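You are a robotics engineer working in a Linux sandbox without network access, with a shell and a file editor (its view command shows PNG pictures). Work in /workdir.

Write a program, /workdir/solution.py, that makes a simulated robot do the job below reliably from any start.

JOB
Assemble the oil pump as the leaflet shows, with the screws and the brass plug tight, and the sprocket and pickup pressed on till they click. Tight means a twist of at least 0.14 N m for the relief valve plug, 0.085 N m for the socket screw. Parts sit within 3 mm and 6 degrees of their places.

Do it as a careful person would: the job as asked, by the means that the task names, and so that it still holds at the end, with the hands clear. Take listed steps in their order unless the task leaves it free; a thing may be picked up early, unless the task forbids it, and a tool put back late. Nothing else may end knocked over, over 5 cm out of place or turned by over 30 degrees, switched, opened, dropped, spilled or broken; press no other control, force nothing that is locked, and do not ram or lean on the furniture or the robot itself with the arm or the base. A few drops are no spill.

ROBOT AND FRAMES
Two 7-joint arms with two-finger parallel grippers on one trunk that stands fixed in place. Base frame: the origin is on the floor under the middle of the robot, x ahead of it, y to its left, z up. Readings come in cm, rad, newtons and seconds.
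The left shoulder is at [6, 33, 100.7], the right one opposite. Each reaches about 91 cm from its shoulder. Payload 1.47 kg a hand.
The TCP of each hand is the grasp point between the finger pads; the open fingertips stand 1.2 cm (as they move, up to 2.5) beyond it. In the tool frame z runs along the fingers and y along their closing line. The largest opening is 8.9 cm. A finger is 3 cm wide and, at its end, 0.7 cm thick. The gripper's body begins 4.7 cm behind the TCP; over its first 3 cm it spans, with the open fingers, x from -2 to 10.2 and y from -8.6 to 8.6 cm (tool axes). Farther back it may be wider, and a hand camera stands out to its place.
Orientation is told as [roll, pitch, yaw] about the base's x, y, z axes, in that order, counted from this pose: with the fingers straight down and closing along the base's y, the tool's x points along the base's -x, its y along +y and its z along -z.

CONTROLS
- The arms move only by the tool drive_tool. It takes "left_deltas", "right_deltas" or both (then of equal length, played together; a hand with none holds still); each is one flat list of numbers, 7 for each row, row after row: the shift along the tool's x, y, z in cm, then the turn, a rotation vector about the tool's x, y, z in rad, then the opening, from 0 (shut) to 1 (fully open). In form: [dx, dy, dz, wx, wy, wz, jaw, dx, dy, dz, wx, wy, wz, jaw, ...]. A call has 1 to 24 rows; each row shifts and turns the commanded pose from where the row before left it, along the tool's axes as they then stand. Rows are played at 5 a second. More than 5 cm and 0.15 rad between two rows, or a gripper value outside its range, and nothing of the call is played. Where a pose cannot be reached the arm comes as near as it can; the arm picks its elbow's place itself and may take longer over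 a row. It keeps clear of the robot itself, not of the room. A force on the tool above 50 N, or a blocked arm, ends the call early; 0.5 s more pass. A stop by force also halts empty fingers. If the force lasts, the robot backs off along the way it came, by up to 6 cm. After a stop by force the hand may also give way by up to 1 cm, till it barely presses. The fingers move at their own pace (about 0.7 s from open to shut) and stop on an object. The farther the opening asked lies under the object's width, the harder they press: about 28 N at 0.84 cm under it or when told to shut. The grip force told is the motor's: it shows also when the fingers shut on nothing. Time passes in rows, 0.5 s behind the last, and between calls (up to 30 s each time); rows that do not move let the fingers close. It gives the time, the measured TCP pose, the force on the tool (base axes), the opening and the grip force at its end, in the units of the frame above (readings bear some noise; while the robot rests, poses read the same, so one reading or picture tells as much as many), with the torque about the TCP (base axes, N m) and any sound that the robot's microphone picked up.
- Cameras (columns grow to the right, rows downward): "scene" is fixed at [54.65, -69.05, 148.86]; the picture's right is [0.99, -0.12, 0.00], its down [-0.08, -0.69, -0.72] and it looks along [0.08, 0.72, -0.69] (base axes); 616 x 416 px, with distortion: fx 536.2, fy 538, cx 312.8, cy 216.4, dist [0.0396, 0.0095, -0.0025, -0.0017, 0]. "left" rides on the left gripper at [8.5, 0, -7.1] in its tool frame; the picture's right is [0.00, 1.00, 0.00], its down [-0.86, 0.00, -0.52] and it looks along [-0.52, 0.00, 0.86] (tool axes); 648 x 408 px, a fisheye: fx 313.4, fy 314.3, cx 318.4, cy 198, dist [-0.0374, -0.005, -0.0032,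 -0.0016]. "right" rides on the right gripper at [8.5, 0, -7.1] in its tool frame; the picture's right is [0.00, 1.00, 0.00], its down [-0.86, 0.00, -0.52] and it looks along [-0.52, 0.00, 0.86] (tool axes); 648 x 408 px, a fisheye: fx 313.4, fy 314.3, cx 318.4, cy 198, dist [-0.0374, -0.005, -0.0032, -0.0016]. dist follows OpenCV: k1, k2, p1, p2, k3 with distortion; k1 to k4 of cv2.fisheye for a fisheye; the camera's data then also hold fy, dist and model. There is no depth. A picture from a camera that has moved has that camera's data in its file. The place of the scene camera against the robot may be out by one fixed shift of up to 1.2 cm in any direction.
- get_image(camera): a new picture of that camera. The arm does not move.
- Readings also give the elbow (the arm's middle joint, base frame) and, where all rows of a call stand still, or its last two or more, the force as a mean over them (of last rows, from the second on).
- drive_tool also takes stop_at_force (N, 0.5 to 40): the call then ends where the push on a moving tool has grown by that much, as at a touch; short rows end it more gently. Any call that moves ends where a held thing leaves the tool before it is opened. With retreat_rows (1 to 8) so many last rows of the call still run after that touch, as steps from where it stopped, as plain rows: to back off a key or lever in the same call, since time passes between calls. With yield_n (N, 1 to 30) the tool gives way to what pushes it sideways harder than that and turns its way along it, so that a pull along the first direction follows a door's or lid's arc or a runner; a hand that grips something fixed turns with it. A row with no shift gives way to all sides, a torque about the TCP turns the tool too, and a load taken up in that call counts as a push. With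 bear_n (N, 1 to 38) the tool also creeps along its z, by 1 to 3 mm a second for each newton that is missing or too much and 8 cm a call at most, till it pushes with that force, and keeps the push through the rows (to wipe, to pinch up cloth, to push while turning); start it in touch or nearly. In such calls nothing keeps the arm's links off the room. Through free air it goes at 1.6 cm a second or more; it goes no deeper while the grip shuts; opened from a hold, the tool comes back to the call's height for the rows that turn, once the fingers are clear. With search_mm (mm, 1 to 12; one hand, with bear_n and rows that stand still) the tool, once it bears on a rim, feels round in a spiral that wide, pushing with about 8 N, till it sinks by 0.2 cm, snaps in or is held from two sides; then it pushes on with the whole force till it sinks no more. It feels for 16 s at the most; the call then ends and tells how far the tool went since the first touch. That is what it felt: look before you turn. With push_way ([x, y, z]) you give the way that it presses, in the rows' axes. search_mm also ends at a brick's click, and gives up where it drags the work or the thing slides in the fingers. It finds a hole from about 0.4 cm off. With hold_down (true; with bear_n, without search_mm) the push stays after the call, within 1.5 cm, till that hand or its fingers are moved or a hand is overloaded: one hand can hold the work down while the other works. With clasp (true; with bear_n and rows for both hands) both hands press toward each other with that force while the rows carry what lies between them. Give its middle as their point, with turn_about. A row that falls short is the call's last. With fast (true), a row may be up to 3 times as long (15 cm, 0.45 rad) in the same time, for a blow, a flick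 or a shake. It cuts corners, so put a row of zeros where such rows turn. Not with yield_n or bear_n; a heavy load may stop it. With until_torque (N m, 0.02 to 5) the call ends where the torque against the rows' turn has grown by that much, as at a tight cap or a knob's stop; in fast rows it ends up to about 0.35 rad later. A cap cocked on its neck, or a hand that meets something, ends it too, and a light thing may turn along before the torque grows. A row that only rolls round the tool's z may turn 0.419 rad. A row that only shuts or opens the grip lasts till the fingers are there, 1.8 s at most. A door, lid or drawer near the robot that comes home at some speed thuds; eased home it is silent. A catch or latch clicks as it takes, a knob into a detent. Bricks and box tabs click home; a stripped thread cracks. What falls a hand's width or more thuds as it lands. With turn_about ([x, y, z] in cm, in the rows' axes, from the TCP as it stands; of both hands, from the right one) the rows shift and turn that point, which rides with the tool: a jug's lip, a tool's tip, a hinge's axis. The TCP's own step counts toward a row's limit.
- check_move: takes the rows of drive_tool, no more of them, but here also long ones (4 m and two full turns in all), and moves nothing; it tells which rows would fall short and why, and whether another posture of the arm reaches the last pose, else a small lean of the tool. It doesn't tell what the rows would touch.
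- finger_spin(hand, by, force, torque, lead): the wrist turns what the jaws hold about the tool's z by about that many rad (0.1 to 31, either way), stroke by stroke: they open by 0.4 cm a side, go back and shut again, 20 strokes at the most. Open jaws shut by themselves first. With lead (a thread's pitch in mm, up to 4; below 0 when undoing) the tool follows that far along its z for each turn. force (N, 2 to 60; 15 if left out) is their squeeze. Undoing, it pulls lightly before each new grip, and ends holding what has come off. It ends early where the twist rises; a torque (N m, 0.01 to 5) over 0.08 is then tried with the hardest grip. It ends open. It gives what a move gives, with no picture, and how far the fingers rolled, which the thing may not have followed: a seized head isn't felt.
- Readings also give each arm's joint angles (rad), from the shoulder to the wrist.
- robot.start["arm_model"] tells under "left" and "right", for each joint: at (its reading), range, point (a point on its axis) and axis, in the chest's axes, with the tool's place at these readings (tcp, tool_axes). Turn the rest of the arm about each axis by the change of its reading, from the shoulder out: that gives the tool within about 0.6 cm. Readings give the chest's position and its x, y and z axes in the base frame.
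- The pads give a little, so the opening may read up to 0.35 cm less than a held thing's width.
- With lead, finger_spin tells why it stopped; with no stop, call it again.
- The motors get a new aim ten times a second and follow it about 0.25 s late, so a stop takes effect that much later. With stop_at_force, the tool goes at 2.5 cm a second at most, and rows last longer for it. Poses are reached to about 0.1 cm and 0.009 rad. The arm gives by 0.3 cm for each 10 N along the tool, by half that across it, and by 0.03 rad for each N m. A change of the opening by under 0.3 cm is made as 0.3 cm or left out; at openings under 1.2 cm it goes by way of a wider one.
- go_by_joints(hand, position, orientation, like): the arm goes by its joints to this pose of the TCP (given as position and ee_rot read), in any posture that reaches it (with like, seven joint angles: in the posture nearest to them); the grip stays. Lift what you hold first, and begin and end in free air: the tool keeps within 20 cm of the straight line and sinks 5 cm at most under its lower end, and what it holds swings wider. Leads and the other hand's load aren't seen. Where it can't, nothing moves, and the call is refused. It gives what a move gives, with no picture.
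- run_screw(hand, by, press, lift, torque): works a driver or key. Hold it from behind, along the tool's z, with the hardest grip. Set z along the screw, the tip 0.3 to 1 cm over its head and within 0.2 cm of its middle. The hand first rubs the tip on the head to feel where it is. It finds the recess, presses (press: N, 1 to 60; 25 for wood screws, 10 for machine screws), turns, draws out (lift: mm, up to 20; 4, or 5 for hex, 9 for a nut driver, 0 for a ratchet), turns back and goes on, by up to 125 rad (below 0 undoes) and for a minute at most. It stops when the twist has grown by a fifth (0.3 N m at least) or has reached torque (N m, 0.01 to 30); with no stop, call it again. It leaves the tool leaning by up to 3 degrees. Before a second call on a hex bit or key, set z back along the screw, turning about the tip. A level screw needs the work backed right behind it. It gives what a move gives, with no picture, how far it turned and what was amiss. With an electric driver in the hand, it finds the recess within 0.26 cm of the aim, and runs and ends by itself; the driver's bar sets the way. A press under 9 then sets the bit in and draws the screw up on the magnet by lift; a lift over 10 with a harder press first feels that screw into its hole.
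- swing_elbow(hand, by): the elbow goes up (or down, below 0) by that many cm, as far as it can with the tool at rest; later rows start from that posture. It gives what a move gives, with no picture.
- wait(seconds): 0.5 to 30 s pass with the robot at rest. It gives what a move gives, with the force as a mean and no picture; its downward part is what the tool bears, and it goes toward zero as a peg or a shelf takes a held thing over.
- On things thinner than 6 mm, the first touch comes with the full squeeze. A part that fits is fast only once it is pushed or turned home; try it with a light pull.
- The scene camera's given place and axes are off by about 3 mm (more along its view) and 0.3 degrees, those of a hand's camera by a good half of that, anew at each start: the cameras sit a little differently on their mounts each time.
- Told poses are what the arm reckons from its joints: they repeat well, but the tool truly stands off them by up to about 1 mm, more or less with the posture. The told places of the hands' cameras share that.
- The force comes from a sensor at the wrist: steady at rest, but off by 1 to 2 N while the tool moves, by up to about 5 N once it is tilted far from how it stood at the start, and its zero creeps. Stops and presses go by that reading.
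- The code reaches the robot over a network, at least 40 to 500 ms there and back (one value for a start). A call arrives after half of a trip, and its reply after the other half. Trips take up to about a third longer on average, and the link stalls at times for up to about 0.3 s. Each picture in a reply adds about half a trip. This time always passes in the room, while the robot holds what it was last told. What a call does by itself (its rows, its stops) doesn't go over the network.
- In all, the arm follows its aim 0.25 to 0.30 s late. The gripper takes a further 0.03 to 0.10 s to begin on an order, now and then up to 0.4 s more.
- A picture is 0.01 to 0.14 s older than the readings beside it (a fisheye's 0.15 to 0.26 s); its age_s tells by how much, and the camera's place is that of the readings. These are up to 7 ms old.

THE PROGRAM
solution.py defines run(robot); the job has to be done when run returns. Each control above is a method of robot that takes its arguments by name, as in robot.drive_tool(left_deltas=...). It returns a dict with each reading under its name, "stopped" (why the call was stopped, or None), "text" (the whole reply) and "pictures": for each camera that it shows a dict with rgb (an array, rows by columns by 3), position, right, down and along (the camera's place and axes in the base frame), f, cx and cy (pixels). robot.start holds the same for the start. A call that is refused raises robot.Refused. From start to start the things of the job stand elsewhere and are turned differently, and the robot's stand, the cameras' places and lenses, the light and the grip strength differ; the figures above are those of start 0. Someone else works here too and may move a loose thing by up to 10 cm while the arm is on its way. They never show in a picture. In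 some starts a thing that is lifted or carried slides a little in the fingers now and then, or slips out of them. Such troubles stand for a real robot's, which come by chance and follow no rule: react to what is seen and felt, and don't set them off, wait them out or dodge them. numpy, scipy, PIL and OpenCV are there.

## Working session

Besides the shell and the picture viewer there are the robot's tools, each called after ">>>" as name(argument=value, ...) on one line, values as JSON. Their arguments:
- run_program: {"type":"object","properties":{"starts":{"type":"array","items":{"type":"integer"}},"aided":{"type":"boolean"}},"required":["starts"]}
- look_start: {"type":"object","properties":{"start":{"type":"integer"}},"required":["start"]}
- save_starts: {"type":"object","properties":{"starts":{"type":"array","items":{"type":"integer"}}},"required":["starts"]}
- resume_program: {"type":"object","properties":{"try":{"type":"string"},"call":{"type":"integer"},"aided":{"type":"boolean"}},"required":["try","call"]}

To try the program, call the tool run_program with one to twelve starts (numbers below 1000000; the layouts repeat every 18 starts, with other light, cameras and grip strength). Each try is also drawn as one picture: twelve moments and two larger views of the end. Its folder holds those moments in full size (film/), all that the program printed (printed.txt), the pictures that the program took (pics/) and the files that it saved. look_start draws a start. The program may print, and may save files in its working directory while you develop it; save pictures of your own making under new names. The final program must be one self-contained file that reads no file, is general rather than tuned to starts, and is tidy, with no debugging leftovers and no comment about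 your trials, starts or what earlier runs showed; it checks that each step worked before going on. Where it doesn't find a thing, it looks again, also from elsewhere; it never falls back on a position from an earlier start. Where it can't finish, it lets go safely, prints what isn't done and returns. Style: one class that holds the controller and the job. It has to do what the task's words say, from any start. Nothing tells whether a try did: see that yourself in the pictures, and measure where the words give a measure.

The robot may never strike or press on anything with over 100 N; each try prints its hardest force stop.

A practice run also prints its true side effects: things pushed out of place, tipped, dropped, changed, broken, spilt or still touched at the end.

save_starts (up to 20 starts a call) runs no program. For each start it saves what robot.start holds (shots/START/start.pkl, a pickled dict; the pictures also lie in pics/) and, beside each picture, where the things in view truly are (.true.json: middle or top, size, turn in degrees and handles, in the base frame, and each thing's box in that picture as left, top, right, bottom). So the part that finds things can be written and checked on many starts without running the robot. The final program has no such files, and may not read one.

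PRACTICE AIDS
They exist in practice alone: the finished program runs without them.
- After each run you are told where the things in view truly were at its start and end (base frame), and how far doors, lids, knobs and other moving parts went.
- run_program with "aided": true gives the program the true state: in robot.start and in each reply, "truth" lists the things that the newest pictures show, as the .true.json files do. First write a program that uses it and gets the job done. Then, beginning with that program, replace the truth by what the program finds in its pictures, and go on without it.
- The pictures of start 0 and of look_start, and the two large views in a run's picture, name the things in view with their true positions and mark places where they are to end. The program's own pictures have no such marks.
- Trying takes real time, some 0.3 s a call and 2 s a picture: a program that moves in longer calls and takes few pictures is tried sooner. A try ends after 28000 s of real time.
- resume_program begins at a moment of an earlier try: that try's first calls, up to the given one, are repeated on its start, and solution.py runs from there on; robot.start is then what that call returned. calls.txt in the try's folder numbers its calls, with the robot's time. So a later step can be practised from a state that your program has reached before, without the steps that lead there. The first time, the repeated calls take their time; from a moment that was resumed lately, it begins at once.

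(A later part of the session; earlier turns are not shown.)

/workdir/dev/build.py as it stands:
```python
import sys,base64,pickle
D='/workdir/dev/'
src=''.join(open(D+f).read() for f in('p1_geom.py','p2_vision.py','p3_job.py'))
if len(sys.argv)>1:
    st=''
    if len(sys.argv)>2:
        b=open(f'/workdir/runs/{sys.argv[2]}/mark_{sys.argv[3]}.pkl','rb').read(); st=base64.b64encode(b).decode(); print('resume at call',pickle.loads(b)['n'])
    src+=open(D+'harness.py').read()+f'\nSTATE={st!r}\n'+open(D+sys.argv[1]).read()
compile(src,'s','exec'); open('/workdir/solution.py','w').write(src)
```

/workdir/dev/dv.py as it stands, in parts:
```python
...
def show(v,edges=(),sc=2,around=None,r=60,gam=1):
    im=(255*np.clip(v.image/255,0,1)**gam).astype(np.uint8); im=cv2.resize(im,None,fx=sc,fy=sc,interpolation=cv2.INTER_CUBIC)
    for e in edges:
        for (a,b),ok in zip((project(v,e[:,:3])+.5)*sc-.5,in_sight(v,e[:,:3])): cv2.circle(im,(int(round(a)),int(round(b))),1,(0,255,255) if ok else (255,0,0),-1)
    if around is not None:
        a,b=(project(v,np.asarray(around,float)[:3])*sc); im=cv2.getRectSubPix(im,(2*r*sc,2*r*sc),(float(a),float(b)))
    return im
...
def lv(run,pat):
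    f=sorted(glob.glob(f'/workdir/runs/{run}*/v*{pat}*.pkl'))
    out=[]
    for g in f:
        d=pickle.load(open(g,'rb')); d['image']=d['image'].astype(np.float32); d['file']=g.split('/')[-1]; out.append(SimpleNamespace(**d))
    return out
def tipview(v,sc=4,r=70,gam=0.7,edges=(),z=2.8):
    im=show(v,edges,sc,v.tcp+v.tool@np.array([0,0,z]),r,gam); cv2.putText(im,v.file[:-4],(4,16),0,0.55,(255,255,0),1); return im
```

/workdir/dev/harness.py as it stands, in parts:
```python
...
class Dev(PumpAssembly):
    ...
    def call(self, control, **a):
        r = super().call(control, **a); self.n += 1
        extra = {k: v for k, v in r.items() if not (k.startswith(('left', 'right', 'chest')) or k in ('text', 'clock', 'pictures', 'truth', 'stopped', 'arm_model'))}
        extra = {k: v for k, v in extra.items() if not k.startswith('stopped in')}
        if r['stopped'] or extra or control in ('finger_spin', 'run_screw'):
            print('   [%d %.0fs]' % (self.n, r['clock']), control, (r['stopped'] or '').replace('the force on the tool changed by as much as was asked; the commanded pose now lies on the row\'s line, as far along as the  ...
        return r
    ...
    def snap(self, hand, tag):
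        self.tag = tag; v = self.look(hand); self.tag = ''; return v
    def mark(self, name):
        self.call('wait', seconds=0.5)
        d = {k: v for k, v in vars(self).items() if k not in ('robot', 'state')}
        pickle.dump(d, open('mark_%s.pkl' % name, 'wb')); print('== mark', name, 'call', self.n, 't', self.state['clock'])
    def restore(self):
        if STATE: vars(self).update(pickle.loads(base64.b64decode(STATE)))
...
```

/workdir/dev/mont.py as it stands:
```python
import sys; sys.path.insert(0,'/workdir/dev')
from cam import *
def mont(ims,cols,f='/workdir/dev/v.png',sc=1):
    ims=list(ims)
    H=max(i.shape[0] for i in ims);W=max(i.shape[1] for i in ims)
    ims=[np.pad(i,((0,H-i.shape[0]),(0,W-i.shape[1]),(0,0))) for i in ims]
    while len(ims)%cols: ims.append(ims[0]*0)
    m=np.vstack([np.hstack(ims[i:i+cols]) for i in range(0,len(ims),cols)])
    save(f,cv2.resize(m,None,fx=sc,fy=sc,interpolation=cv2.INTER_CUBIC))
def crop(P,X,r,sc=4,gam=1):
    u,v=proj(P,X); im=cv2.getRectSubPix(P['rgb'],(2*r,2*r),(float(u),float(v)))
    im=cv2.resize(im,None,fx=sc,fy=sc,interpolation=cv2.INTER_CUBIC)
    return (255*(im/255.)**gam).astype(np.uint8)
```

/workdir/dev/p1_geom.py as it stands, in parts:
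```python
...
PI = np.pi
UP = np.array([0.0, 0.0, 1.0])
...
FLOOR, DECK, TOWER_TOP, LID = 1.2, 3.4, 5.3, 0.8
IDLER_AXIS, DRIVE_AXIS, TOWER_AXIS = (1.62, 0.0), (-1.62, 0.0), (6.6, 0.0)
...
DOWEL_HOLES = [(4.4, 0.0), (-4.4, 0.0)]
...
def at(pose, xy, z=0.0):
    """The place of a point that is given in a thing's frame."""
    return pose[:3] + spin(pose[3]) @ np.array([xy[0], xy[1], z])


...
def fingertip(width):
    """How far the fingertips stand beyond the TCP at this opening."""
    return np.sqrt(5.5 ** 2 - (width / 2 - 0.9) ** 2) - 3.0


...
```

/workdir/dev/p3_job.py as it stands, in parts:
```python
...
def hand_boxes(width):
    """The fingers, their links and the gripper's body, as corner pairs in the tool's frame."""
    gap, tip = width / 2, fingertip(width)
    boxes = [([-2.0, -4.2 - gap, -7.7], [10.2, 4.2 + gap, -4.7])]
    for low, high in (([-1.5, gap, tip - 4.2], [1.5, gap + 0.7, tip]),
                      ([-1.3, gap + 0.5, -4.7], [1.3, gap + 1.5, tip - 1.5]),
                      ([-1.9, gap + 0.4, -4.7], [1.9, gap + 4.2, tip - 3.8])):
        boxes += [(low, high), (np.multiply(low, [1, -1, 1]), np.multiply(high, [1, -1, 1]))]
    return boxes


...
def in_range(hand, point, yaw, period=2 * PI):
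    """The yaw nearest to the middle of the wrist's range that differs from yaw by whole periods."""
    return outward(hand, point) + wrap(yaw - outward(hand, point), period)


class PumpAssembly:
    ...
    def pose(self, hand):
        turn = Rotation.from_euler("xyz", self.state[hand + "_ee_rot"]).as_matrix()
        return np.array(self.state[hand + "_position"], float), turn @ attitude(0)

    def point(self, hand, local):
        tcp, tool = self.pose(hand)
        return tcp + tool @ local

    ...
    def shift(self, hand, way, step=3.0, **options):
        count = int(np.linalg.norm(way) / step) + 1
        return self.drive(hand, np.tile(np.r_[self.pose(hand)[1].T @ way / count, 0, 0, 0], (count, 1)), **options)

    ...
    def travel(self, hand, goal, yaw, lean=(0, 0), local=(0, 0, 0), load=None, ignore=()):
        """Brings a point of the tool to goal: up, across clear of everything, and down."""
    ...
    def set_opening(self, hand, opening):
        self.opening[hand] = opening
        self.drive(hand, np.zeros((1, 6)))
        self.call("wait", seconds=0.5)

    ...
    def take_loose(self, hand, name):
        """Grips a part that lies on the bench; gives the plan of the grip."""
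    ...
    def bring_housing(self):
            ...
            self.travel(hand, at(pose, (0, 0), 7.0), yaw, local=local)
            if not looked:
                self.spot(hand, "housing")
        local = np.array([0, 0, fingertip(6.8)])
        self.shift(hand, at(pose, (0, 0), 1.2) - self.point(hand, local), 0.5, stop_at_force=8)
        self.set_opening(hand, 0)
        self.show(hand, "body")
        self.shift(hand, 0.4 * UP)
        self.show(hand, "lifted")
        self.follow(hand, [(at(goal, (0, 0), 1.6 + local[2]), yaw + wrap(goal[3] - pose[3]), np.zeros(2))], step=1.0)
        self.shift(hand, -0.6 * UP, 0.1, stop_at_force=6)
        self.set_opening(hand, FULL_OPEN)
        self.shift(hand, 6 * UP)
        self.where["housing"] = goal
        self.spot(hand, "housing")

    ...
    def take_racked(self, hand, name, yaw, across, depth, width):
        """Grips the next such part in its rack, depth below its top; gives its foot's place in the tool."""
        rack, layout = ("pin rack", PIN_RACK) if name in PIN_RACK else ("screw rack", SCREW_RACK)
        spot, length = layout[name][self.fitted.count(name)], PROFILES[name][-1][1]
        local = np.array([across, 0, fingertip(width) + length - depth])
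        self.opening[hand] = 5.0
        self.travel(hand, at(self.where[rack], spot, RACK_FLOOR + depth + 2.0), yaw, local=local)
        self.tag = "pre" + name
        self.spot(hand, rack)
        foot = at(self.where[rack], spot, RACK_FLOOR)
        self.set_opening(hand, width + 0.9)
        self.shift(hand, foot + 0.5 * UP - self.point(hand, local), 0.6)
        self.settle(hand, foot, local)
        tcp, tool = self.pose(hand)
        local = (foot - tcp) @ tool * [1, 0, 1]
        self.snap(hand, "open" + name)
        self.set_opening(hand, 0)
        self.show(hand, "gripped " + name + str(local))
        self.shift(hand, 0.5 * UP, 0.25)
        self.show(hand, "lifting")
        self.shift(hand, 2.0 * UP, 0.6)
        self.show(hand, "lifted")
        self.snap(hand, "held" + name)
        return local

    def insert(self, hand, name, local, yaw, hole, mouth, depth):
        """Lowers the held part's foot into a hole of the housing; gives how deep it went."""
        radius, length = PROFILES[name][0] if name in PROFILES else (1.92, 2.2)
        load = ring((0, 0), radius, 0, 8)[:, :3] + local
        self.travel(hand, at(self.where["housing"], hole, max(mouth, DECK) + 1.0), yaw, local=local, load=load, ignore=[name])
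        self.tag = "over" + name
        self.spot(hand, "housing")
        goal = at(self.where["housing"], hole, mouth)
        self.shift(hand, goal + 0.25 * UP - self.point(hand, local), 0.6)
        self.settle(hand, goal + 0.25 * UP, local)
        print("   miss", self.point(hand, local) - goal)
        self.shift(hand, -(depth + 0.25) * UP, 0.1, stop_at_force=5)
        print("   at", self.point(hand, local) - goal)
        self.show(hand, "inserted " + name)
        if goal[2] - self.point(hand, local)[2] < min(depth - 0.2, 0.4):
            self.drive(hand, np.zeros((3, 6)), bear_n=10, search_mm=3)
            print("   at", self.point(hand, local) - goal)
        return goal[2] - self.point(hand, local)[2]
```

View /workdir/dev/v.png

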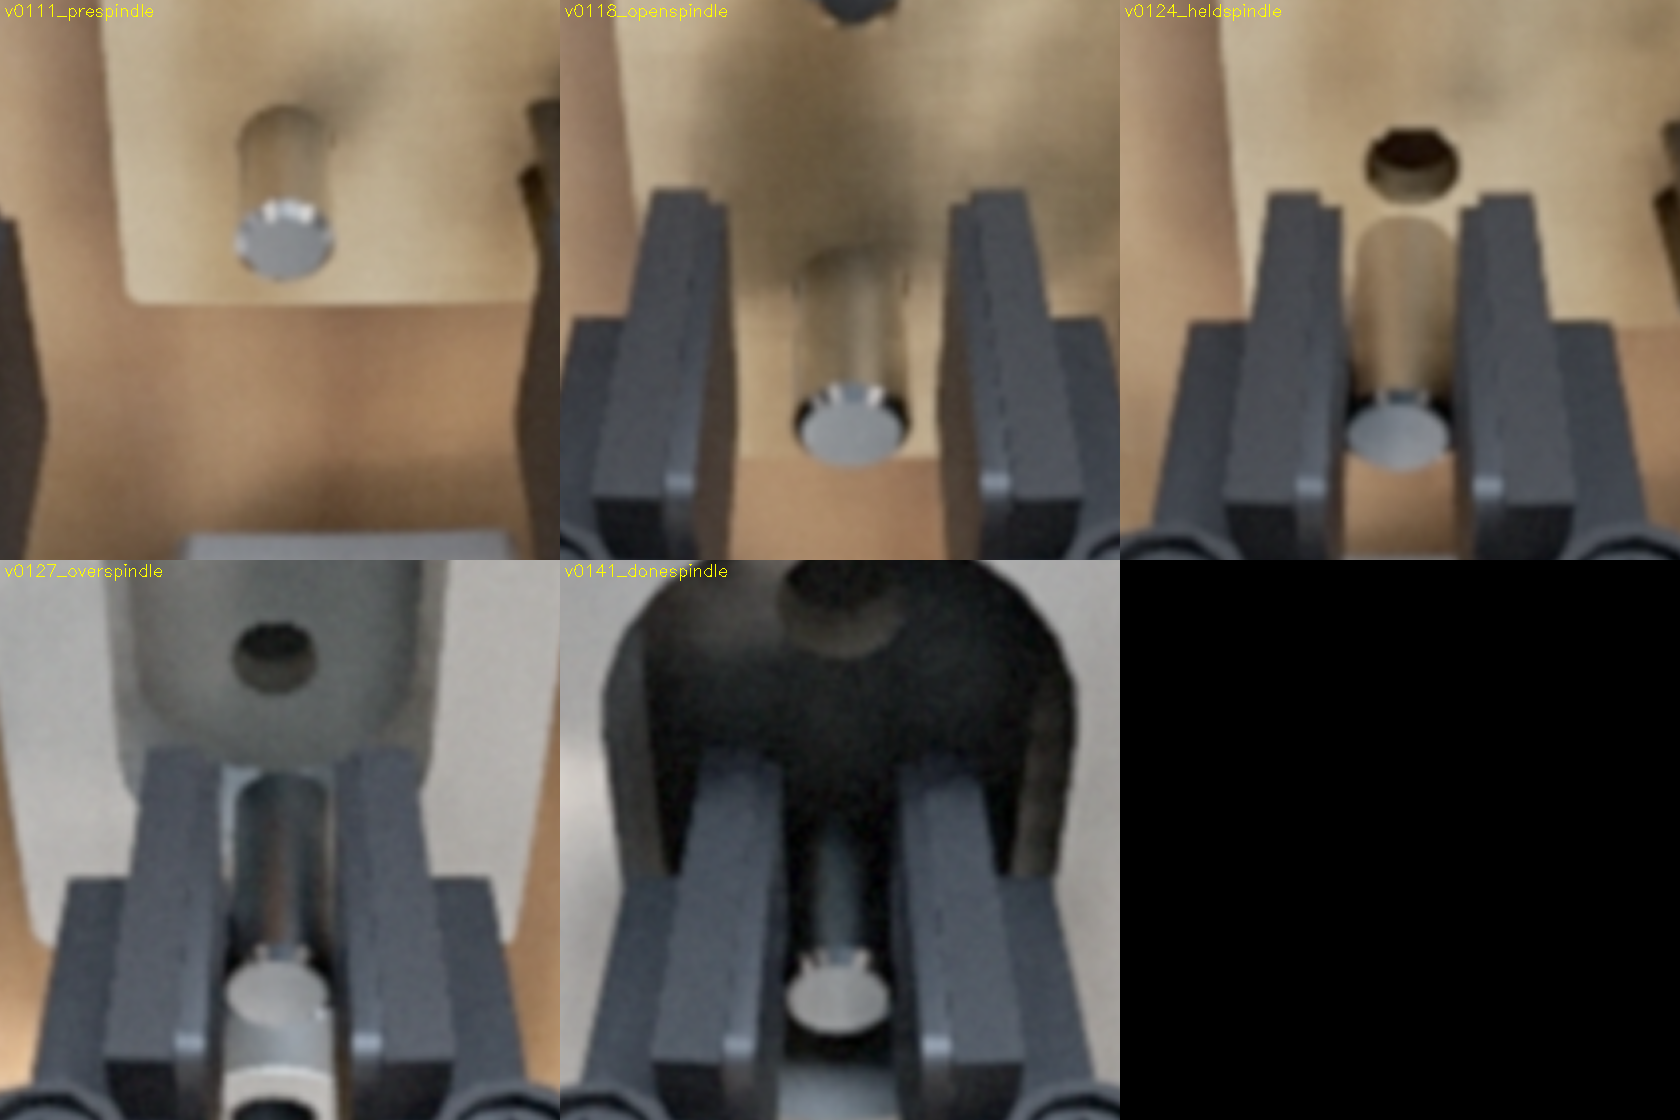

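```bash
cd /workdir/dev && python3 - <<'E'
s=open('p3_job.py').read()
s=s.replace("([-1.3, gap + 0.5, -4.7], [1.3, gap + 1.5, tip - 1.5])","([-1.3, gap + 0.5, -4.7], [1.3, gap + 1.5, tip - 1.25])")
s=s.replace("        if goal[2] - self.point(hand, local)[2] < min(depth - 0.2, 0.4):","        if goal[2] - self.point(hand, local)[2] < depth - 0.25:")
open('p3_job.py','w').write(s)
E
cat > e1.py <<'E'
def run(robot):
    j=Dev(robot)
    j.restore()
    h='left'
    def Y(): return in_range(h,j.where['housing'],j.where['housing'][3])
    def rel(name,w):
        j.set_opening(h,w); j.show(h,'released'); j.shift(h,3.5*UP); j.fitted.append(name); j.snap(h,'done'+name); j.show(h,'clear')
    def poke(hole,top,yaw,f=6,across=0):
        l=np.array([across,0,fingertip(0)])
        j.opening[h]=0
        j.travel(h,at(j.where['housing'],hole,top+1.5),yaw,local=l,ignore=['housing'])
        j.shift(h,-3*UP,0.1,stop_at_force=f)
        print('   poke z',j.point(h,l)[2]-j.where['housing'][2]); j.shift(h,3*UP)
    l=j.take_racked(h,'spindle',1.5*PI,-0.7,0.95,1.2)
    j.insert(h,'spindle',l,Y(),IDLER_AXIS,FLOOR,0.9); rel('spindle',1.7); poke(IDLER_AXIS,DECK,Y(),across=-0.7); j.mark('spindle')
    p=j.take_loose(h,'idler gear')
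    tcp,tool=j.pose(h); l=(j.where['idler gear'][:3]-tcp)@tool*[1,0,1]; print(l)
    j.shift(h,2*UP); j.snap(h,'heldidler')
    j.insert(h,'idler gear',l,Y(),IDLER_AXIS,DECK,1.1); rel('idler gear',4.6); poke(IDLER_AXIS,DECK,Y()); j.mark('idler')
    l=j.take_racked(h,'drive gear',1.5*PI,0,2.0,1.2); j.shift(h,1*UP)
    j.insert(h,'drive gear',l,Y(),DRIVE_AXIS,DECK,3.3); rel('drive gear',2.2); j.mark('drive')
    l=j.take_racked(h,'dowel',1.5*PI,-0.85,0.9,0.8)
    j.insert(h,'dowel',l,Y(),DOWEL_HOLES[0],DECK,1.4); rel('dowel',1.4)
    l=j.take_racked(h,'dowel',1.5*PI,0,0.9,0.8)
    j.insert(h,'dowel',l,Y(),DOWEL_HOLES[1],DECK,1.4); rel('dowel',1.4); j.mark('dowels')
    l=j.take_racked(h,'plunger',1.5*PI,0,0.7,1.2)
    j.insert(h,'plunger',l,Y(),TOWER_AXIS,TOWER_TOP,1.0); rel('plunger',1.9); j.mark('plunger')
    l=j.take_racked(h,'spring',1.5*PI,0,0.9,1.2)
    j.insert(h,'spring',l,Y(),TOWER_AXIS,TOWER_TOP,1.2); rel('spring',1.9); j.mark('spring')
    j.shift(h,4*UP); j.snap(h,'end')
E
python3 build.py e1.py 009_start4 cal
```

```text
resume at call 108
```

>>> resume_program(try="009_start4", call=108)

```text
start 4: the program ran to its end; ended at 471 s after 223 calls; force stops 0; side effects: none; picture: runs/010_start4/film.png
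truly, at the start (base frame, cm): pump housing middle [74.3, -2.7, 76.7], turned -114.0 degrees; dowel pin middle [59.0, 23.0, 75.9], turned -90.0 degrees; dowel pin middle [59.0, 19.0, 75.9], turned -90.0 degrees; idler spindle middle [59.0, 14.5, 76.2], turned -90.0 degrees; idler gear middle [64.7, 5.0, 75.1], turned -96.0 degrees; drive gear middle [64.0, 14.5, 78.2], turned -90.0 degrees; relief plunger middle [64.0, 22.9, 75.6], turned -84.0 degrees; relief spring middle [64.0, 19.0, 75.8], turned -90.0 degrees; pump cover middle [77.3, 24.7, 75.3], turned -75.0 degrees; socket screw middle [58.9, -18.1, 75.8], turned -90.0 degrees; socket screw middle [58.9, -21.7, 75.8], turned -90.0 degrees; socket screw middle [58.9, -25.3, 75.8], turned -90.0 degrees; socket screw middle [58.9, -28.9, 75.8], turned -90.0 degrees; relief valve plug middle [63.9, -18.7, 75.8], turned -90.0 degrees; drive sprocket middle [64.3, -3.2, 74.8], turned -121.0 degrees; oil pickup middle [63.9, -23.9, 77.9], turned -90.0 degrees
truly, at the end (base frame, cm): pump housing middle [61.6, -3.4, 76.7], turned -94.0 degrees; dowel pin middle [62.7, 5.0, 74.4], turned 3.0 degrees; dowel pin middle [61.4, -6.3, 77.9], turned -87.0 degrees; idler gear middle [61.6, -3.4, 77.1], turned 136.0 degrees; drive gear middle [61.8, -1.3, 79.3], turned -66.0 degrees; relief spring middle [61.2, -8.6, 77.4], turned -92.0 degrees; pump cover middle [77.3, 24.7, 75.3], turned -75.0 degrees; socket screw middle [58.9, -18.1, 75.8], turned -90.0 degrees; socket screw middle [58.9, -21.7, 75.8], turned -90.0 degrees; socket screw middle [58.9, -25.3, 75.8], turned -90.0 degrees; socket screw middle [58.9, -28.9, 75.8], turned -90.0 degrees; relief valve plug middle [63.9, -18.7, 75.8], turned -90.0 degrees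; drive sprocket middle [62.5, -12.4, 74.8], turned -121.0 degrees; oil pickup middle [63.9, -23.9, 77.9], turned -90.0 degrees; t-handle hex key middle [75.6, -26.4, 79.7], turned -90.0 degrees; pump leaflet middle [101.6, 4.1, 87.3], turned -100.0 degrees
], 'stops so far': 1}
   at [-0.107  0.117 -0.978]
   [293 428s] drive_tool  {'stops so far': 1}
   [294 429s] wait  {'stops so far': 1}
   released z 81.88 w 1.89 F [-0.5, 0.1, 0.3] T [-0.03, -0.1, 0.02]
   [295 430s] drive_tool  {'stops so far': 1}
   [296 431s] wait  {'stops so far': 1}
   clear z 85.30 w 1.89 F [-0.9, 0.4, -0.2] T [-0.05, -0.12, 0.02]
   [298 432s] wait  {'stops so far': 1}
== mark plunger call 298 t 431.8
   [299 435s] drive_tool  {'stops so far': 1}
   [300 436s] wait  {'stops so far': 1}
spot pin rack 1.0 [61.508 18.858 74.115  0.006] 0.83
   [302 438s] drive_tool  {'stops so far': 1}
   [303 439s] wait  {'stops so far': 1}
   [304 440s] drive_tool  {'stops so far': 1}
   [305 441s] drive_tool  {'stops so far': 1}
   [306 442s] drive_tool  {'stops so far': 1}
   [307 443s] wait  {'stops so far': 1}
   [309 444s] drive_tool  {'stops so far': 1}
   [310 445s] wait  {'stops so far': 1}
   gripped spring[0.021 0.    3.795] z 78.61 w 1.2 F [-0.7, 0.4, 0.1] T [-0.06, -0.09, 0.02]
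   [311 446s] drive_tool  {'stops so far': 1}
   lifting z 79.08 w 1.2 F [-0.6, 0.2, 0.0] T [-0.01, -0.08, 0.03]
   [312 448s] drive_tool  {'stops so far': 1}
   lifted z 81.14 w 1.2 F [-1.1, 0.6, -0.2] T [-0.07, -0.15, 0.02]
   [313 449s] wait  {'stops so far': 1}
   [315 452s] drive_tool  {'stops so far': 1}
   [316 453s] wait  {'stops so far': 1}
spot housing 1.0 [61.663 -1.893 74.038  4.654] 0.79
   [318 454s] drive_tool  {'stops so far': 1}
   [319 455s] drive_tool  {'stops so far': 1}
   [320 456s] drive_tool  {'stops so far': 1}
   miss [-0.015  0.032  0.246]
   [321 458s] drive_tool stopped in row 7 (left hand): touch {'stops so far': 1}
   at [ 0.085 -0.034  0.106]
   inserted spring z 83.24 w 1.15 F [-1.0, 0.5, 0.3] T [-0.04, -0.1, 0.02]
   [322 463s] drive_tool stopped in row 3 (left hand): it sank and bears again, or is held from two sides; the commanded pose is now the measured one {'the left tool went since the first touch': [-0.08, 0.46, -1.36], 'stops so far': 1}
   at [-0.004  0.471 -1.284]
   [323 464s] drive_tool  {'stops so far': 1}
   [324 465s] wait  {'stops so far': 1}
   released z 81.87 w 1.91 F [-0.6, 0.2, 0.5] T [0.01, -0.1, 0.02]
   [325 466s] drive_tool  {'stops so far': 1}
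   [326 467s] wait  {'stops so far': 1}
   clear z 85.33 w 1.91 F [-0.8, 0.1, -0.2] T [-0.02, -0.11, 0.02]
   [328 468s] wait  {'stops so far': 1}
== mark spring call 328 t 468.4
   [329 469s] drive_tool  {'stops so far': 1}
   [330 470s] wait  {'stops so far': 1}
```

```bash
cd /workdir/dev && sed -i "s/'truth', 'stopped', 'arm_model'/'truth', 'stopped', 'arm_model', 'stops so far'/" harness.py; grep -v "  {'stops so far': 1}$" ../runs/010_start4/printed.txt | cut -c1-260
```

```text
spot pin rack 1.0 [61.468 18.636 74.12   0.006] 0.94
   gripped spindle[-0.702 -0.     4.542] z 79.36 w 1.2 F [-0.4, 0.2, -0.2] T [-0.03, -0.04, 0.0]
   lifting z 79.83 w 1.2 F [-0.3, -0.1, -0.2] T [0.02, -0.03, 0.0]
   lifted z 81.87 w 1.2 F [-0.7, 0.0, -0.5] T [0.01, -0.08, 0.0]
spot housing 1.0 [60.228 -0.747 74.066  4.722] 0.81
   miss [ 0.007 -0.005  0.242]
   [130 193s] drive_tool stopped in row 7 (left hand): touch 
   at [-0.003 -0.025 -0.078]
   inserted spindle z 79.73 w 1.2 F [-0.5, 0.4, -0.1] T [-0.01, 0.0, 0.01]
   [131 196s] drive_tool stopped in row 3 (left hand): it sank and bears again, or is held from two sides; the commanded pose is now the measured one {'the left tool went since the first touch': [-0.15, 0.09, -0.83]}
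   at [-0.11   0.032 -0.884]
   released z 78.94 w 1.51 F [-1.1, -0.1, 0.9] T [0.21, -0.18, 0.01]
   clear z 82.19 w 1.51 F [-0.3, 0.3, -6.0] T [-0.03, -0.03, -0.01]
   [138 207s] drive_tool stopped in row 24 (left hand): touch 
   poke z 3.3971052445015886
== mark spindle call 140 t 208.6
spot idler gear 1.0 [69.658  9.018 74.061  0.208] 0.96
plan idler gear 48.0 [-0. -0.] 0.8
took idler gear 3.67 [-0.1, -0.2, -0.1]
[-0.009  0.     3.669]
spot housing 1.0 [61.303 -1.513 74.047  4.714] 0.17
spot housing 11.0 [61.691 -1.446 74.083  4.654] 0.66
   miss [0.002 0.044 0.288]
   at [ 0.008 -0.006 -0.982]
   inserted idler gear z 80.17 w 3.67 F [-1.1, 0.6, 1.5] T [-0.01, -0.03, -0.01]
   released z 80.05 w 4.64 F [-0.4, 0.2, -0.1] T [-0.02, -0.06, 0.01]
   clear z 83.52 w 4.64 F [-0.6, 0.1, -0.1] T [-0.01, -0.1, 0.0]
   [166 248s] drive_tool stopped in row 13 (left hand): touch 
   poke z 4.281591683444788
== mark idler call 168 t 249.7
spot pin rack 1.0 [61.47  18.572 74.101  0.005] 0.87
   gripped drive gear[0.057 0.    7.469] z 82.28 w 1.2 F [0.2, 0.2, 0.1] T [-0.02, -0.13, 0.0]
   lifting z 82.71 w 1.2 F [0.4, 0.0, -2.1] T [-0.04, -0.11, 0.0]
   lifted z 84.85 w 1.2 F [-0.4, 0.2, -1.8] T [-0.02, -0.06, 0.01]
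spot housing 1.0 [61.728 -1.48  74.077  4.654] 0.8
   miss [-0.036  0.004  0.223]
   [198 279s] drive_tool stopped in row 6 (left hand): touch 
   at [-0.006  0.024  0.083]
   inserted drive gear z 85.03 w 1.2 F [-0.4, 0.3, 0.3] T [-0.02, -0.06, 0.01]
   [199 296s] drive_tool  {'the left tool went since the first touch': [-0.01, -0.12, -0.64]}
   at [ 0.063 -0.136 -0.546]
   released z 84.41 w 2.21 F [-0.4, 0.2, 0.1] T [-0.02, -0.05, 0.0]
   clear z 87.36 w 2.21 F [-0.4, -0.3, 0.3] T [0.05, -0.05, 0.0]
== mark drive call 205 t 302.1
spot pin rack 1.0 [61.494 18.66  74.107  0.007] 0.89
   gripped dowel[-0.927 -0.     3.997] z 78.80 w 0.8 F [-0.1, -0.3, -0.1] T [0.03, -0.1, 0.01]
   lifting z 79.33 w 0.8 F [-0.5, 0.0, -0.1] T [0.0, -0.08, 0.01]
   lifted z 81.35 w 0.8 F [-0.6, 0.0, 0.0] T [0.01, -0.08, 0.01]
spot housing 1.0 [61.683 -1.473 74.031  4.652] 0.8
   miss [ 0.024 -0.013  0.21 ]
   [230 329s] drive_tool stopped in row 7 (left hand): touch 
   at [ 0.032  0.017 -0.08 ]
   inserted dowel z 81.35 w 0.8 F [0.2, -0.4, 0.2] T [-0.02, -0.1, 0.02]
   [231 346s] drive_tool  {'the left tool went since the first touch': [0.06, 0.31, -0.65]}
   at [ 0.113  0.291 -0.693]
   released z 80.73 w 1.41 F [-0.6, 0.0, 0.1] T [0.01, -0.09, 0.01]
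   clear z 83.52 w 1.41 F [-0.7, 0.3, 0.2] T [-0.04, -0.1, 0.02]
spot pin rack 1.0 [61.501 18.687 74.122  0.006] 0.91
   gripped dowel[ 0.001 -0.     4.028] z 78.84 w 0.8 F [-0.5, -0.1, 0.0] T [0.02, -0.07, 0.01]
   lifting z 79.31 w 0.8 F [-0.3, -0.1, -0.4] T [0.03, -0.05, 0.01]
   lifted z 81.33 w 0.8 F [-0.4, -0.2, -0.1] T [0.03, -0.05, 0.01]
spot housing 1.0 [61.675 -1.648 74.098  4.669] 0.72
   [262 377s] drive_tool stopped in row 1 (left hand): the arm was blocked; the commanded pose is now the measured one {'stops so far': 1}
   miss [ 0.214 -0.071  0.551]
   [264 379s] drive_tool stopped in row 5 (left hand): touch {'stops so far': 1}
   at [ 0.074 -0.079  0.562]
   inserted dowel z 82.08 w 0.8 F [-0.1, 0.4, 1.4] T [0.01, -0.05, 0.02]
   [265 396s] drive_tool  {'the left tool went since the first touch': [0.3, 0.08, -0.12], 'stops so far': 1}
   at [0.389 0.059 0.411]
   [266 398s] drive_tool  {'heard': 'thud', 'stops so far': 1}
   released z 82.01 w 1.41 F [-0.2, 0.2, 1.0] T [0.01, -0.1, 0.03]
   clear z 84.97 w 1.36 F [-0.5, 0.0, 0.1] T [0.01, -0.07, 0.02]
== mark dowels call 271 t 402.3
spot pin rack 1.0 [61.502 18.675 74.124  0.006] 0.85
   gripped plunger[-0.03   0.     3.506] z 78.40 w 1.2 F [1.7, 0.2, 1.0] T [0.02, -0.14, 0.03]
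   lifting z 78.79 w 1.2 F [0.5, 0.0, -0.4] T [0.0, -0.16, 0.03]
   lifted z 80.87 w 1.2 F [-0.9, 0.2, -0.6] T [-0.02, -0.13, 0.01]
spot housing 1.0 [61.683 -1.908 74.042  4.664] 0.76
   miss [0.032 0.013 0.202]
   [291 424s] drive_tool stopped in row 7 (left hand): touch {'stops so far': 1}
   at [0.033 0.07  0.042]
   inserted plunger z 82.89 w 1.2 F [-0.7, 0.8, -0.1] T [-0.01, -0.08, 0.02]
   [292 427s] drive_tool stopped in row 3 (left hand): it sank and bears again, or is held from two sides; the commanded pose is now the measured one {'the left tool went since the first touch': [-0.16, 0.07, -1.02], 'stops so far': 1}
   at [-0.107  0.117 -0.978]
   released z 81.88 w 1.89 F [-0.5, 0.1, 0.3] T [-0.03, -0.1, 0.02]
   clear z 85.30 w 1.89 F [-0.9, 0.4, -0.2] T [-0.05, -0.12, 0.02]
== mark plunger call 298 t 431.8
spot pin rack 1.0 [61.508 18.858 74.115  0.006] 0.83
   gripped spring[0.021 0.    3.795] z 78.61 w 1.2 F [-0.7, 0.4, 0.1] T [-0.06, -0.09, 0.02]
   lifting z 79.08 w 1.2 F [-0.6, 0.2, 0.0] T [-0.01, -0.08, 0.03]
   lifted z 81.14 w 1.2 F [-1.1, 0.6, -0.2] T [-0.07, -0.15, 0.02]
spot housing 1.0 [61.663 -1.893 74.038  4.654] 0.79
   miss [-0.015  0.032  0.246]
   [321 458s] drive_tool stopped in row 7 (left hand): touch {'stops so far': 1}
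   at [ 0.085 -0.034  0.106]
   inserted spring z 83.24 w 1.15 F [-1.0, 0.5, 0.3] T [-0.04, -0.1, 0.02]
   [322 463s] drive_tool stopped in row 3 (left hand): it sank and bears again, or is held from two sides; the commanded pose is now the measured one {'the left tool went since the first touch': [-0.08, 0.46, -1.36], 'stops so far': 1}
   at [-0.004  0.471 -1.284]
   released z 81.87 w 1.91 F [-0.6, 0.2, 0.5] T [0.01, -0.1, 0.02]
   clear z 85.33 w 1.91 F [-0.8, 0.1, -0.2] T [-0.02, -0.11, 0.02]
== mark spring call 328 t 468.4
```

```bash
cd /workdir/dev && cat > t.py <<'E'
from dv import *
vs=[v for v in lv('010','') if any(k in v.file for k in('over','done','end','heldid'))]
mont([tipview(v,2,100) for v in vs],4)
E
python3 t.py
```

```text
(no output)
```

View /workdir/dev/v.png

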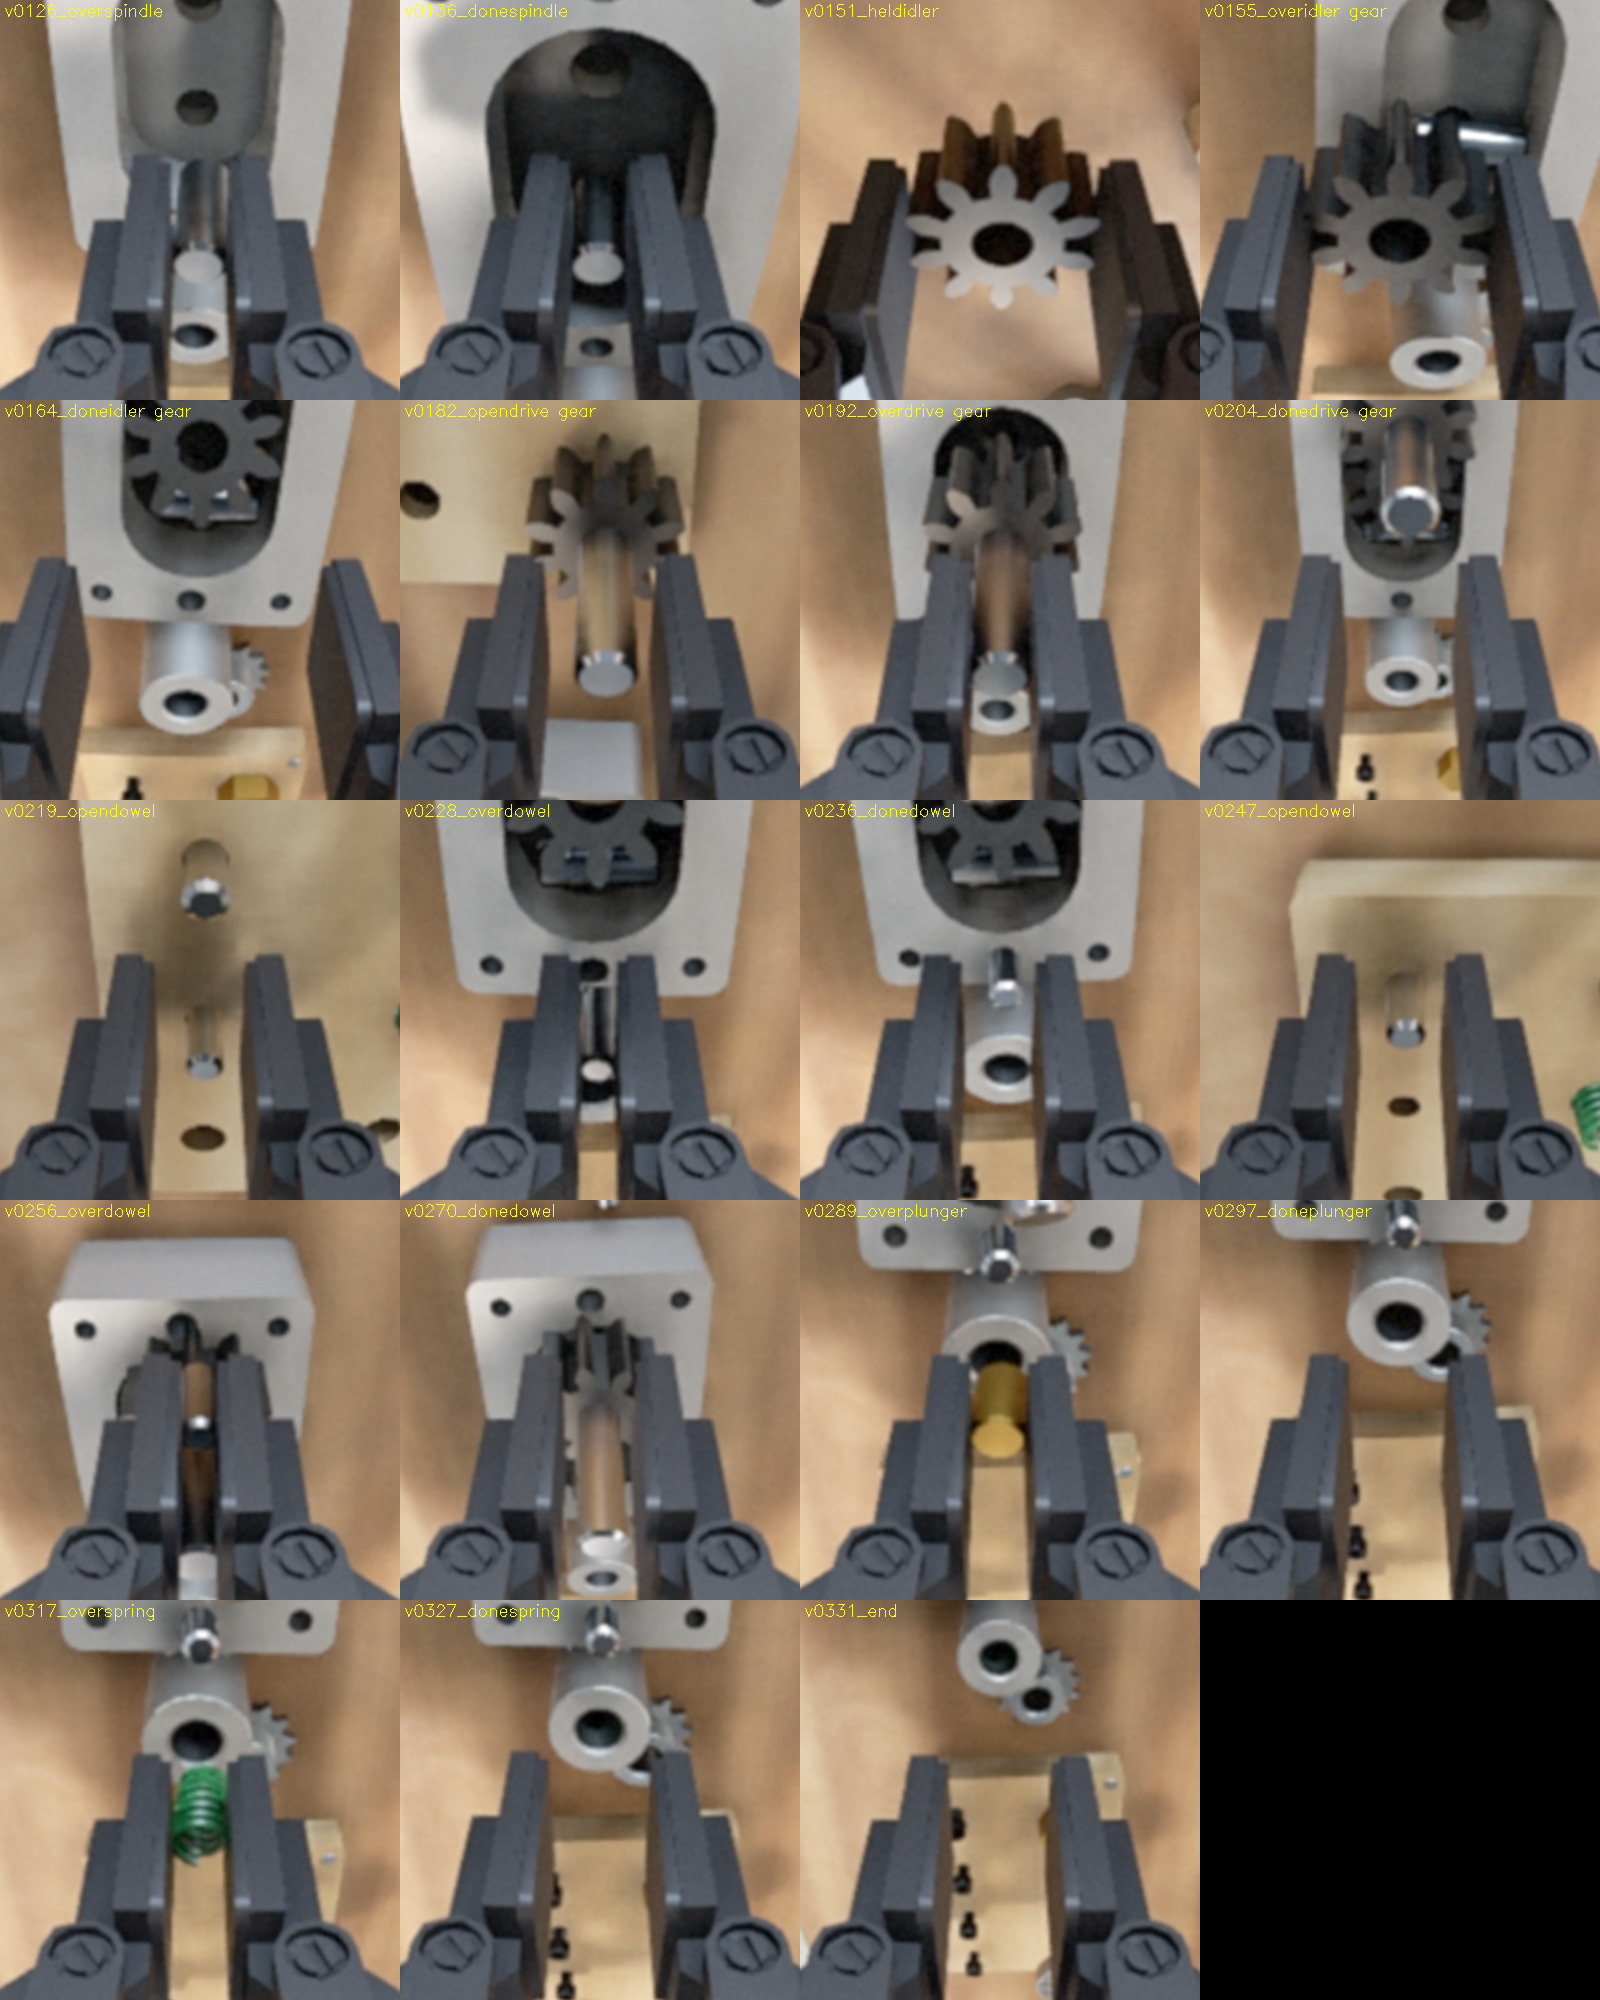

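View /workdir/dev/l0.png

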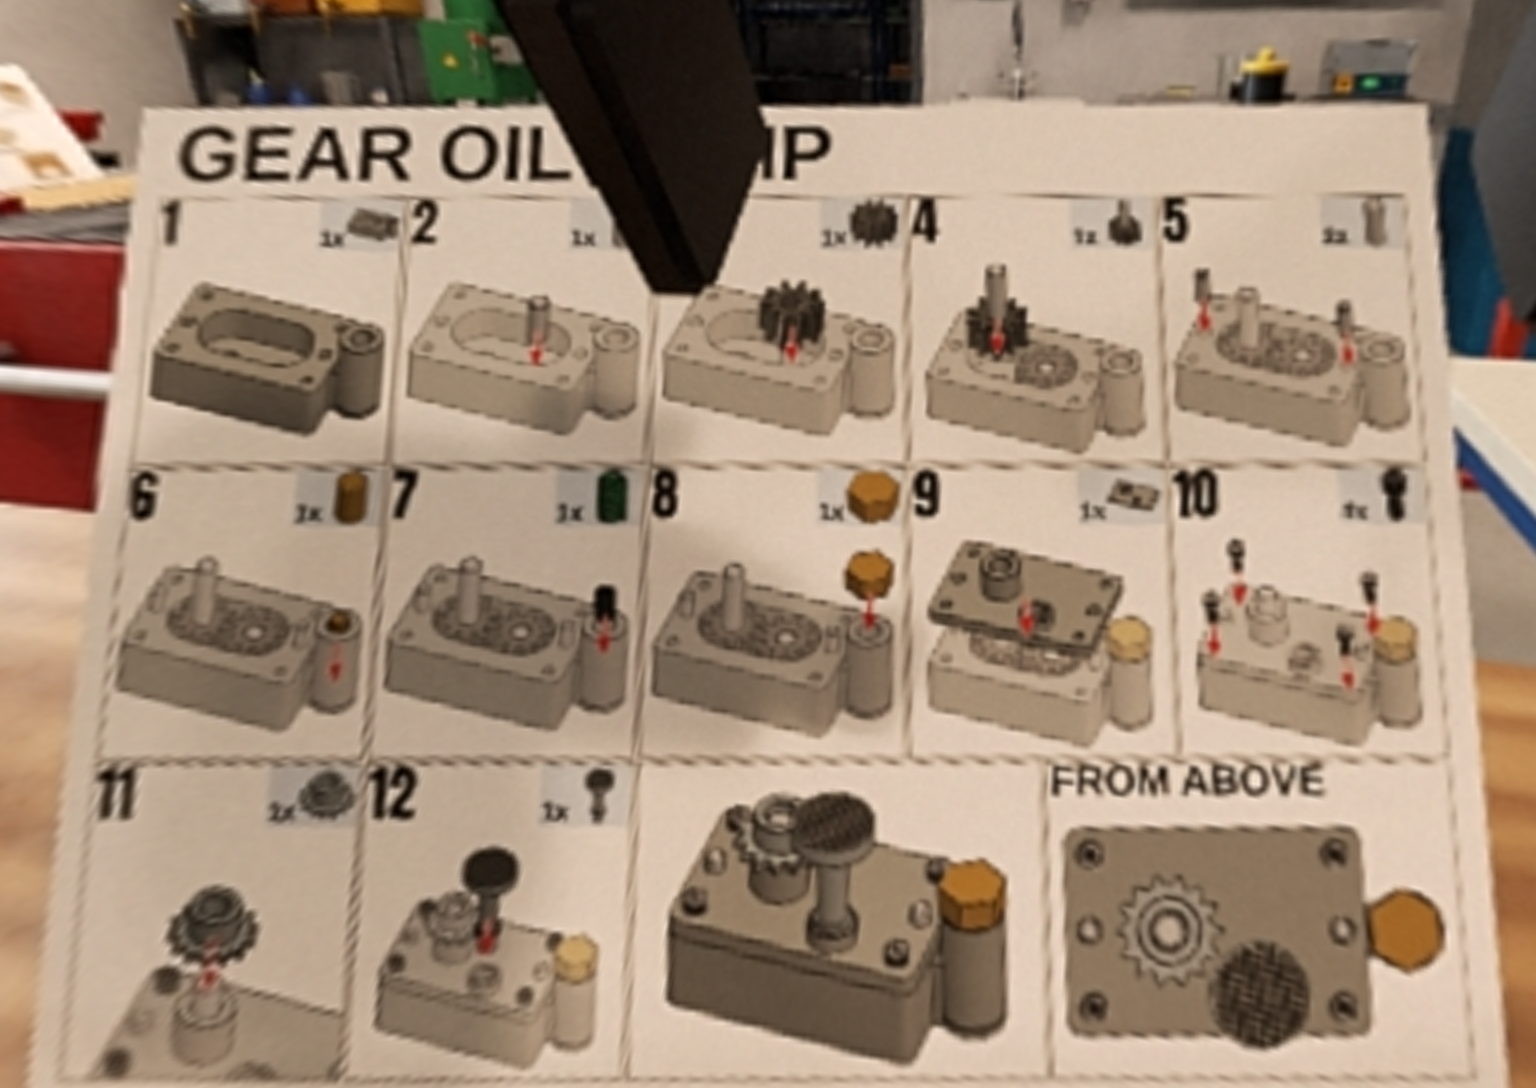

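```bash
cd /workdir/dev && python3 - <<'E'
s=open('p3_job.py').read()
s=s.replace("self.shift(hand, -(depth + 0.25) * UP, 0.1, stop_at_force=5)","self.shift(hand, -(depth + 0.25) * UP, 0.1, stop_at_force=14)")
s=s.replace("        self.snap(hand, \"open\" + name)\n","")
s=s.replace('        self.show(hand, "lifting")\n','').replace('        self.show(hand, "lifted")\n        self.snap','        self.snap')
open('p3_job.py','w').write(s)
s=open('e1.py').read()
s=s.replace("'spindle',1.5*PI,-0.7,0.95,1.2","'spindle',1.5*PI,-1.0,0.7,1.2").replace("rel('spindle',1.7)","rel('spindle',1.55)").replace("FLOOR,0.9)","FLOOR,0.8)")
s=s.replace("rel('dowel',1.4); j.mark('dowels')","rel('dowel',1.4); poke(DOWEL_HOLES[1],DECK+1.7,Y(),6,0.8); poke(DOWEL_HOLES[1],DECK+1.7,Y(),30,0.8); j.mark('dowels')")
s=s.replace("'dowel',1.5*PI,0,0.9,0.8","'dowel',1.5*PI,0.6,0.9,0.8").replace("DECK,1.4)","DECK,1.0)")
open('e1.py','w').write(s)
E
python3 build.py e1.py 009_start4 cal
```

```text
resume at call 108
```

>>> resume_program(try="009_start4", call=108)

```text
start 4: the program crashed; ended at 372 s after 137 calls; force stops 3, the hardest at 62 N; side effects: none; picture: runs/011_start4/film.png
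truly, at the start (base frame, cm): pump housing middle [74.3, -2.7, 76.7], turned -114.0 degrees; dowel pin middle [59.0, 23.0, 75.9], turned -90.0 degrees; dowel pin middle [59.0, 19.0, 75.9], turned -90.0 degrees; idler spindle middle [59.0, 14.5, 76.2], turned -90.0 degrees; idler gear middle [64.7, 5.0, 75.1], turned -96.0 degrees; drive gear middle [64.0, 14.5, 78.2], turned -90.0 degrees; relief plunger middle [64.0, 22.9, 75.6], turned -84.0 degrees; relief spring middle [64.0, 19.0, 75.8], turned -90.0 degrees; pump cover middle [77.3, 24.7, 75.3], turned -75.0 degrees; socket screw middle [58.9, -18.1, 75.8], turned -90.0 degrees; socket screw middle [58.9, -21.7, 75.8], turned -90.0 degrees; socket screw middle [58.9, -25.3, 75.8], turned -90.0 degrees; socket screw middle [58.9, -28.9, 75.8], turned -90.0 degrees; relief valve plug middle [63.9, -18.7, 75.8], turned -90.0 degrees; drive sprocket middle [64.3, -3.2, 74.8], turned -121.0 degrees; oil pickup middle [63.9, -23.9, 77.9], turned -90.0 degrees
truly, at the end (base frame, cm): pump housing middle [60.2, -6.7, 76.7], turned -91.0 degrees; dowel pin middle [60.9, 1.2, 74.4], turned -91.0 degrees; dowel pin middle [60.2, -9.7, 77.9], turned -79.0 degrees; idler spindle middle [60.2, -7.0, 75.8], turned -89.0 degrees; idler gear middle [60.2, -7.0, 76.3], turned 134.0 degrees; drive gear middle [60.6, -3.0, 79.2], turned -98.0 degrees; relief plunger middle [64.0, 22.9, 75.6], turned -84.0 degrees; relief spring middle [64.0, 19.0, 75.8], turned -90.0 degrees; pump cover middle [77.3, 24.7, 75.3], turned -75.0 degrees; socket screw middle [58.9, -18.1, 75.8], turned -90.0 degrees; socket screw middle [58.9, -21.7, 75.8], turned -90.0 degrees; socket screw middle [58.9, -25.3, 75.8], turned -90.0 degrees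; socket screw middle [58.9, -28.9, 75.8], turned -90.0 degrees; relief valve plug middle [63.9, -18.7, 75.8], turned -90.0 degrees; drive sprocket middle [63.1, -13.0, 74.8], turned -115.0 degrees; oil pickup middle [63.9, -23.9, 77.9], turned -90.0 degrees
] drive_tool stopped in row 1 (left hand): the force on the tool passed its limit at 62 N (the readings are from after the stop); the commanded pose is now the measured one 
   [236 363s] drive_tool stopped in row 1 (left hand): the force on the tool passed its limit at 51 N (the readings are from after the stop); the commanded pose is now the measured one 
   miss [-1.472  0.074 -1.579]
   [239 367s] drive_tool stopped in row 9 (left hand): touch 
   at [-1.537  0.056 -1.549]
   inserted dowel z 79.83 w 0.8 F [0.6, -0.2, 3.2] T [0.1, -0.05, 0.05]
   released z 79.80 w 1.36 F [-0.4, -0.1, 4.1] T [0.05, -0.03, 0.05]
   clear z 83.25 w 1.36 F [-0.4, -0.5, 0.4] T [0.08, -0.05, 0.03]
Traceback (most recent call last):
  File "solution.py", line 774, in run
    j.insert(h,'dowel',l,Y(),DOWEL_HOLES[1],DECK,1.0); rel('dowel',1.4); poke(DOWEL_HOLES[1],DECK+1.7,Y(),6,0.8); poke(DOWEL_HOLES[1],DECK+1.7,Y(),30,0.8); j.mark('dowels')
                                                                         ~~~~^^^^^^^^^^^^^^^^^^^^^^^^^^^^^^^^^^^
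  File "solution.py", line 760, in poke
    j.travel(h,at(j.where['housing'],hole,top+1.5),yaw,local=l,ignore=['housing'])
    ~~~~~~~~^^^^^^^^^^^^^^^^^^^^^^^^^^^^^^^^^^^^^^^^^^^^^^^^^^^^^^^^^^^^^^^^^^^^^^
  File "solution.py", line 443, in travel
    if not self.follow(hand, route):
           ~~~~~~~~~~~^^^^^^^^^^^^^
  File "solution.py", line 423, in follow
    return self.drive(hand, np.array(rows), **options)
           ~~~~~~~~~~^^^^^^^^^^^^^^^^^^^^^^^^^^^^^^^^^
  File "solution.py", line 403, in drive
    if self.call("drive_tool", **{hand + "_deltas": rows[first:first + 24].ravel().tolist()}, **options)["stopped"]:
       ~~~~~~~~~^^^^^^^^^^^^^^^^^^^^^^^^^^^^^^^^^^^^^^^^^^^^^^^^^^^^^^^^^^^^^^^^^^^^^^^^^^^^^^^^^^^^^^^^
  File "solution.py", line 727, in call
    r = super().call(control, **a); self.n += 1
  File "solution.py", line 385, in call
    self.state = getattr(self.robot, control)(**arguments)
                 ~~~~~~~~~~~~~~~~~~~~~~~~~~~~^^^^^^^^^^^^^
Refused: row 1 steps farther than a row can; nothing moved
```

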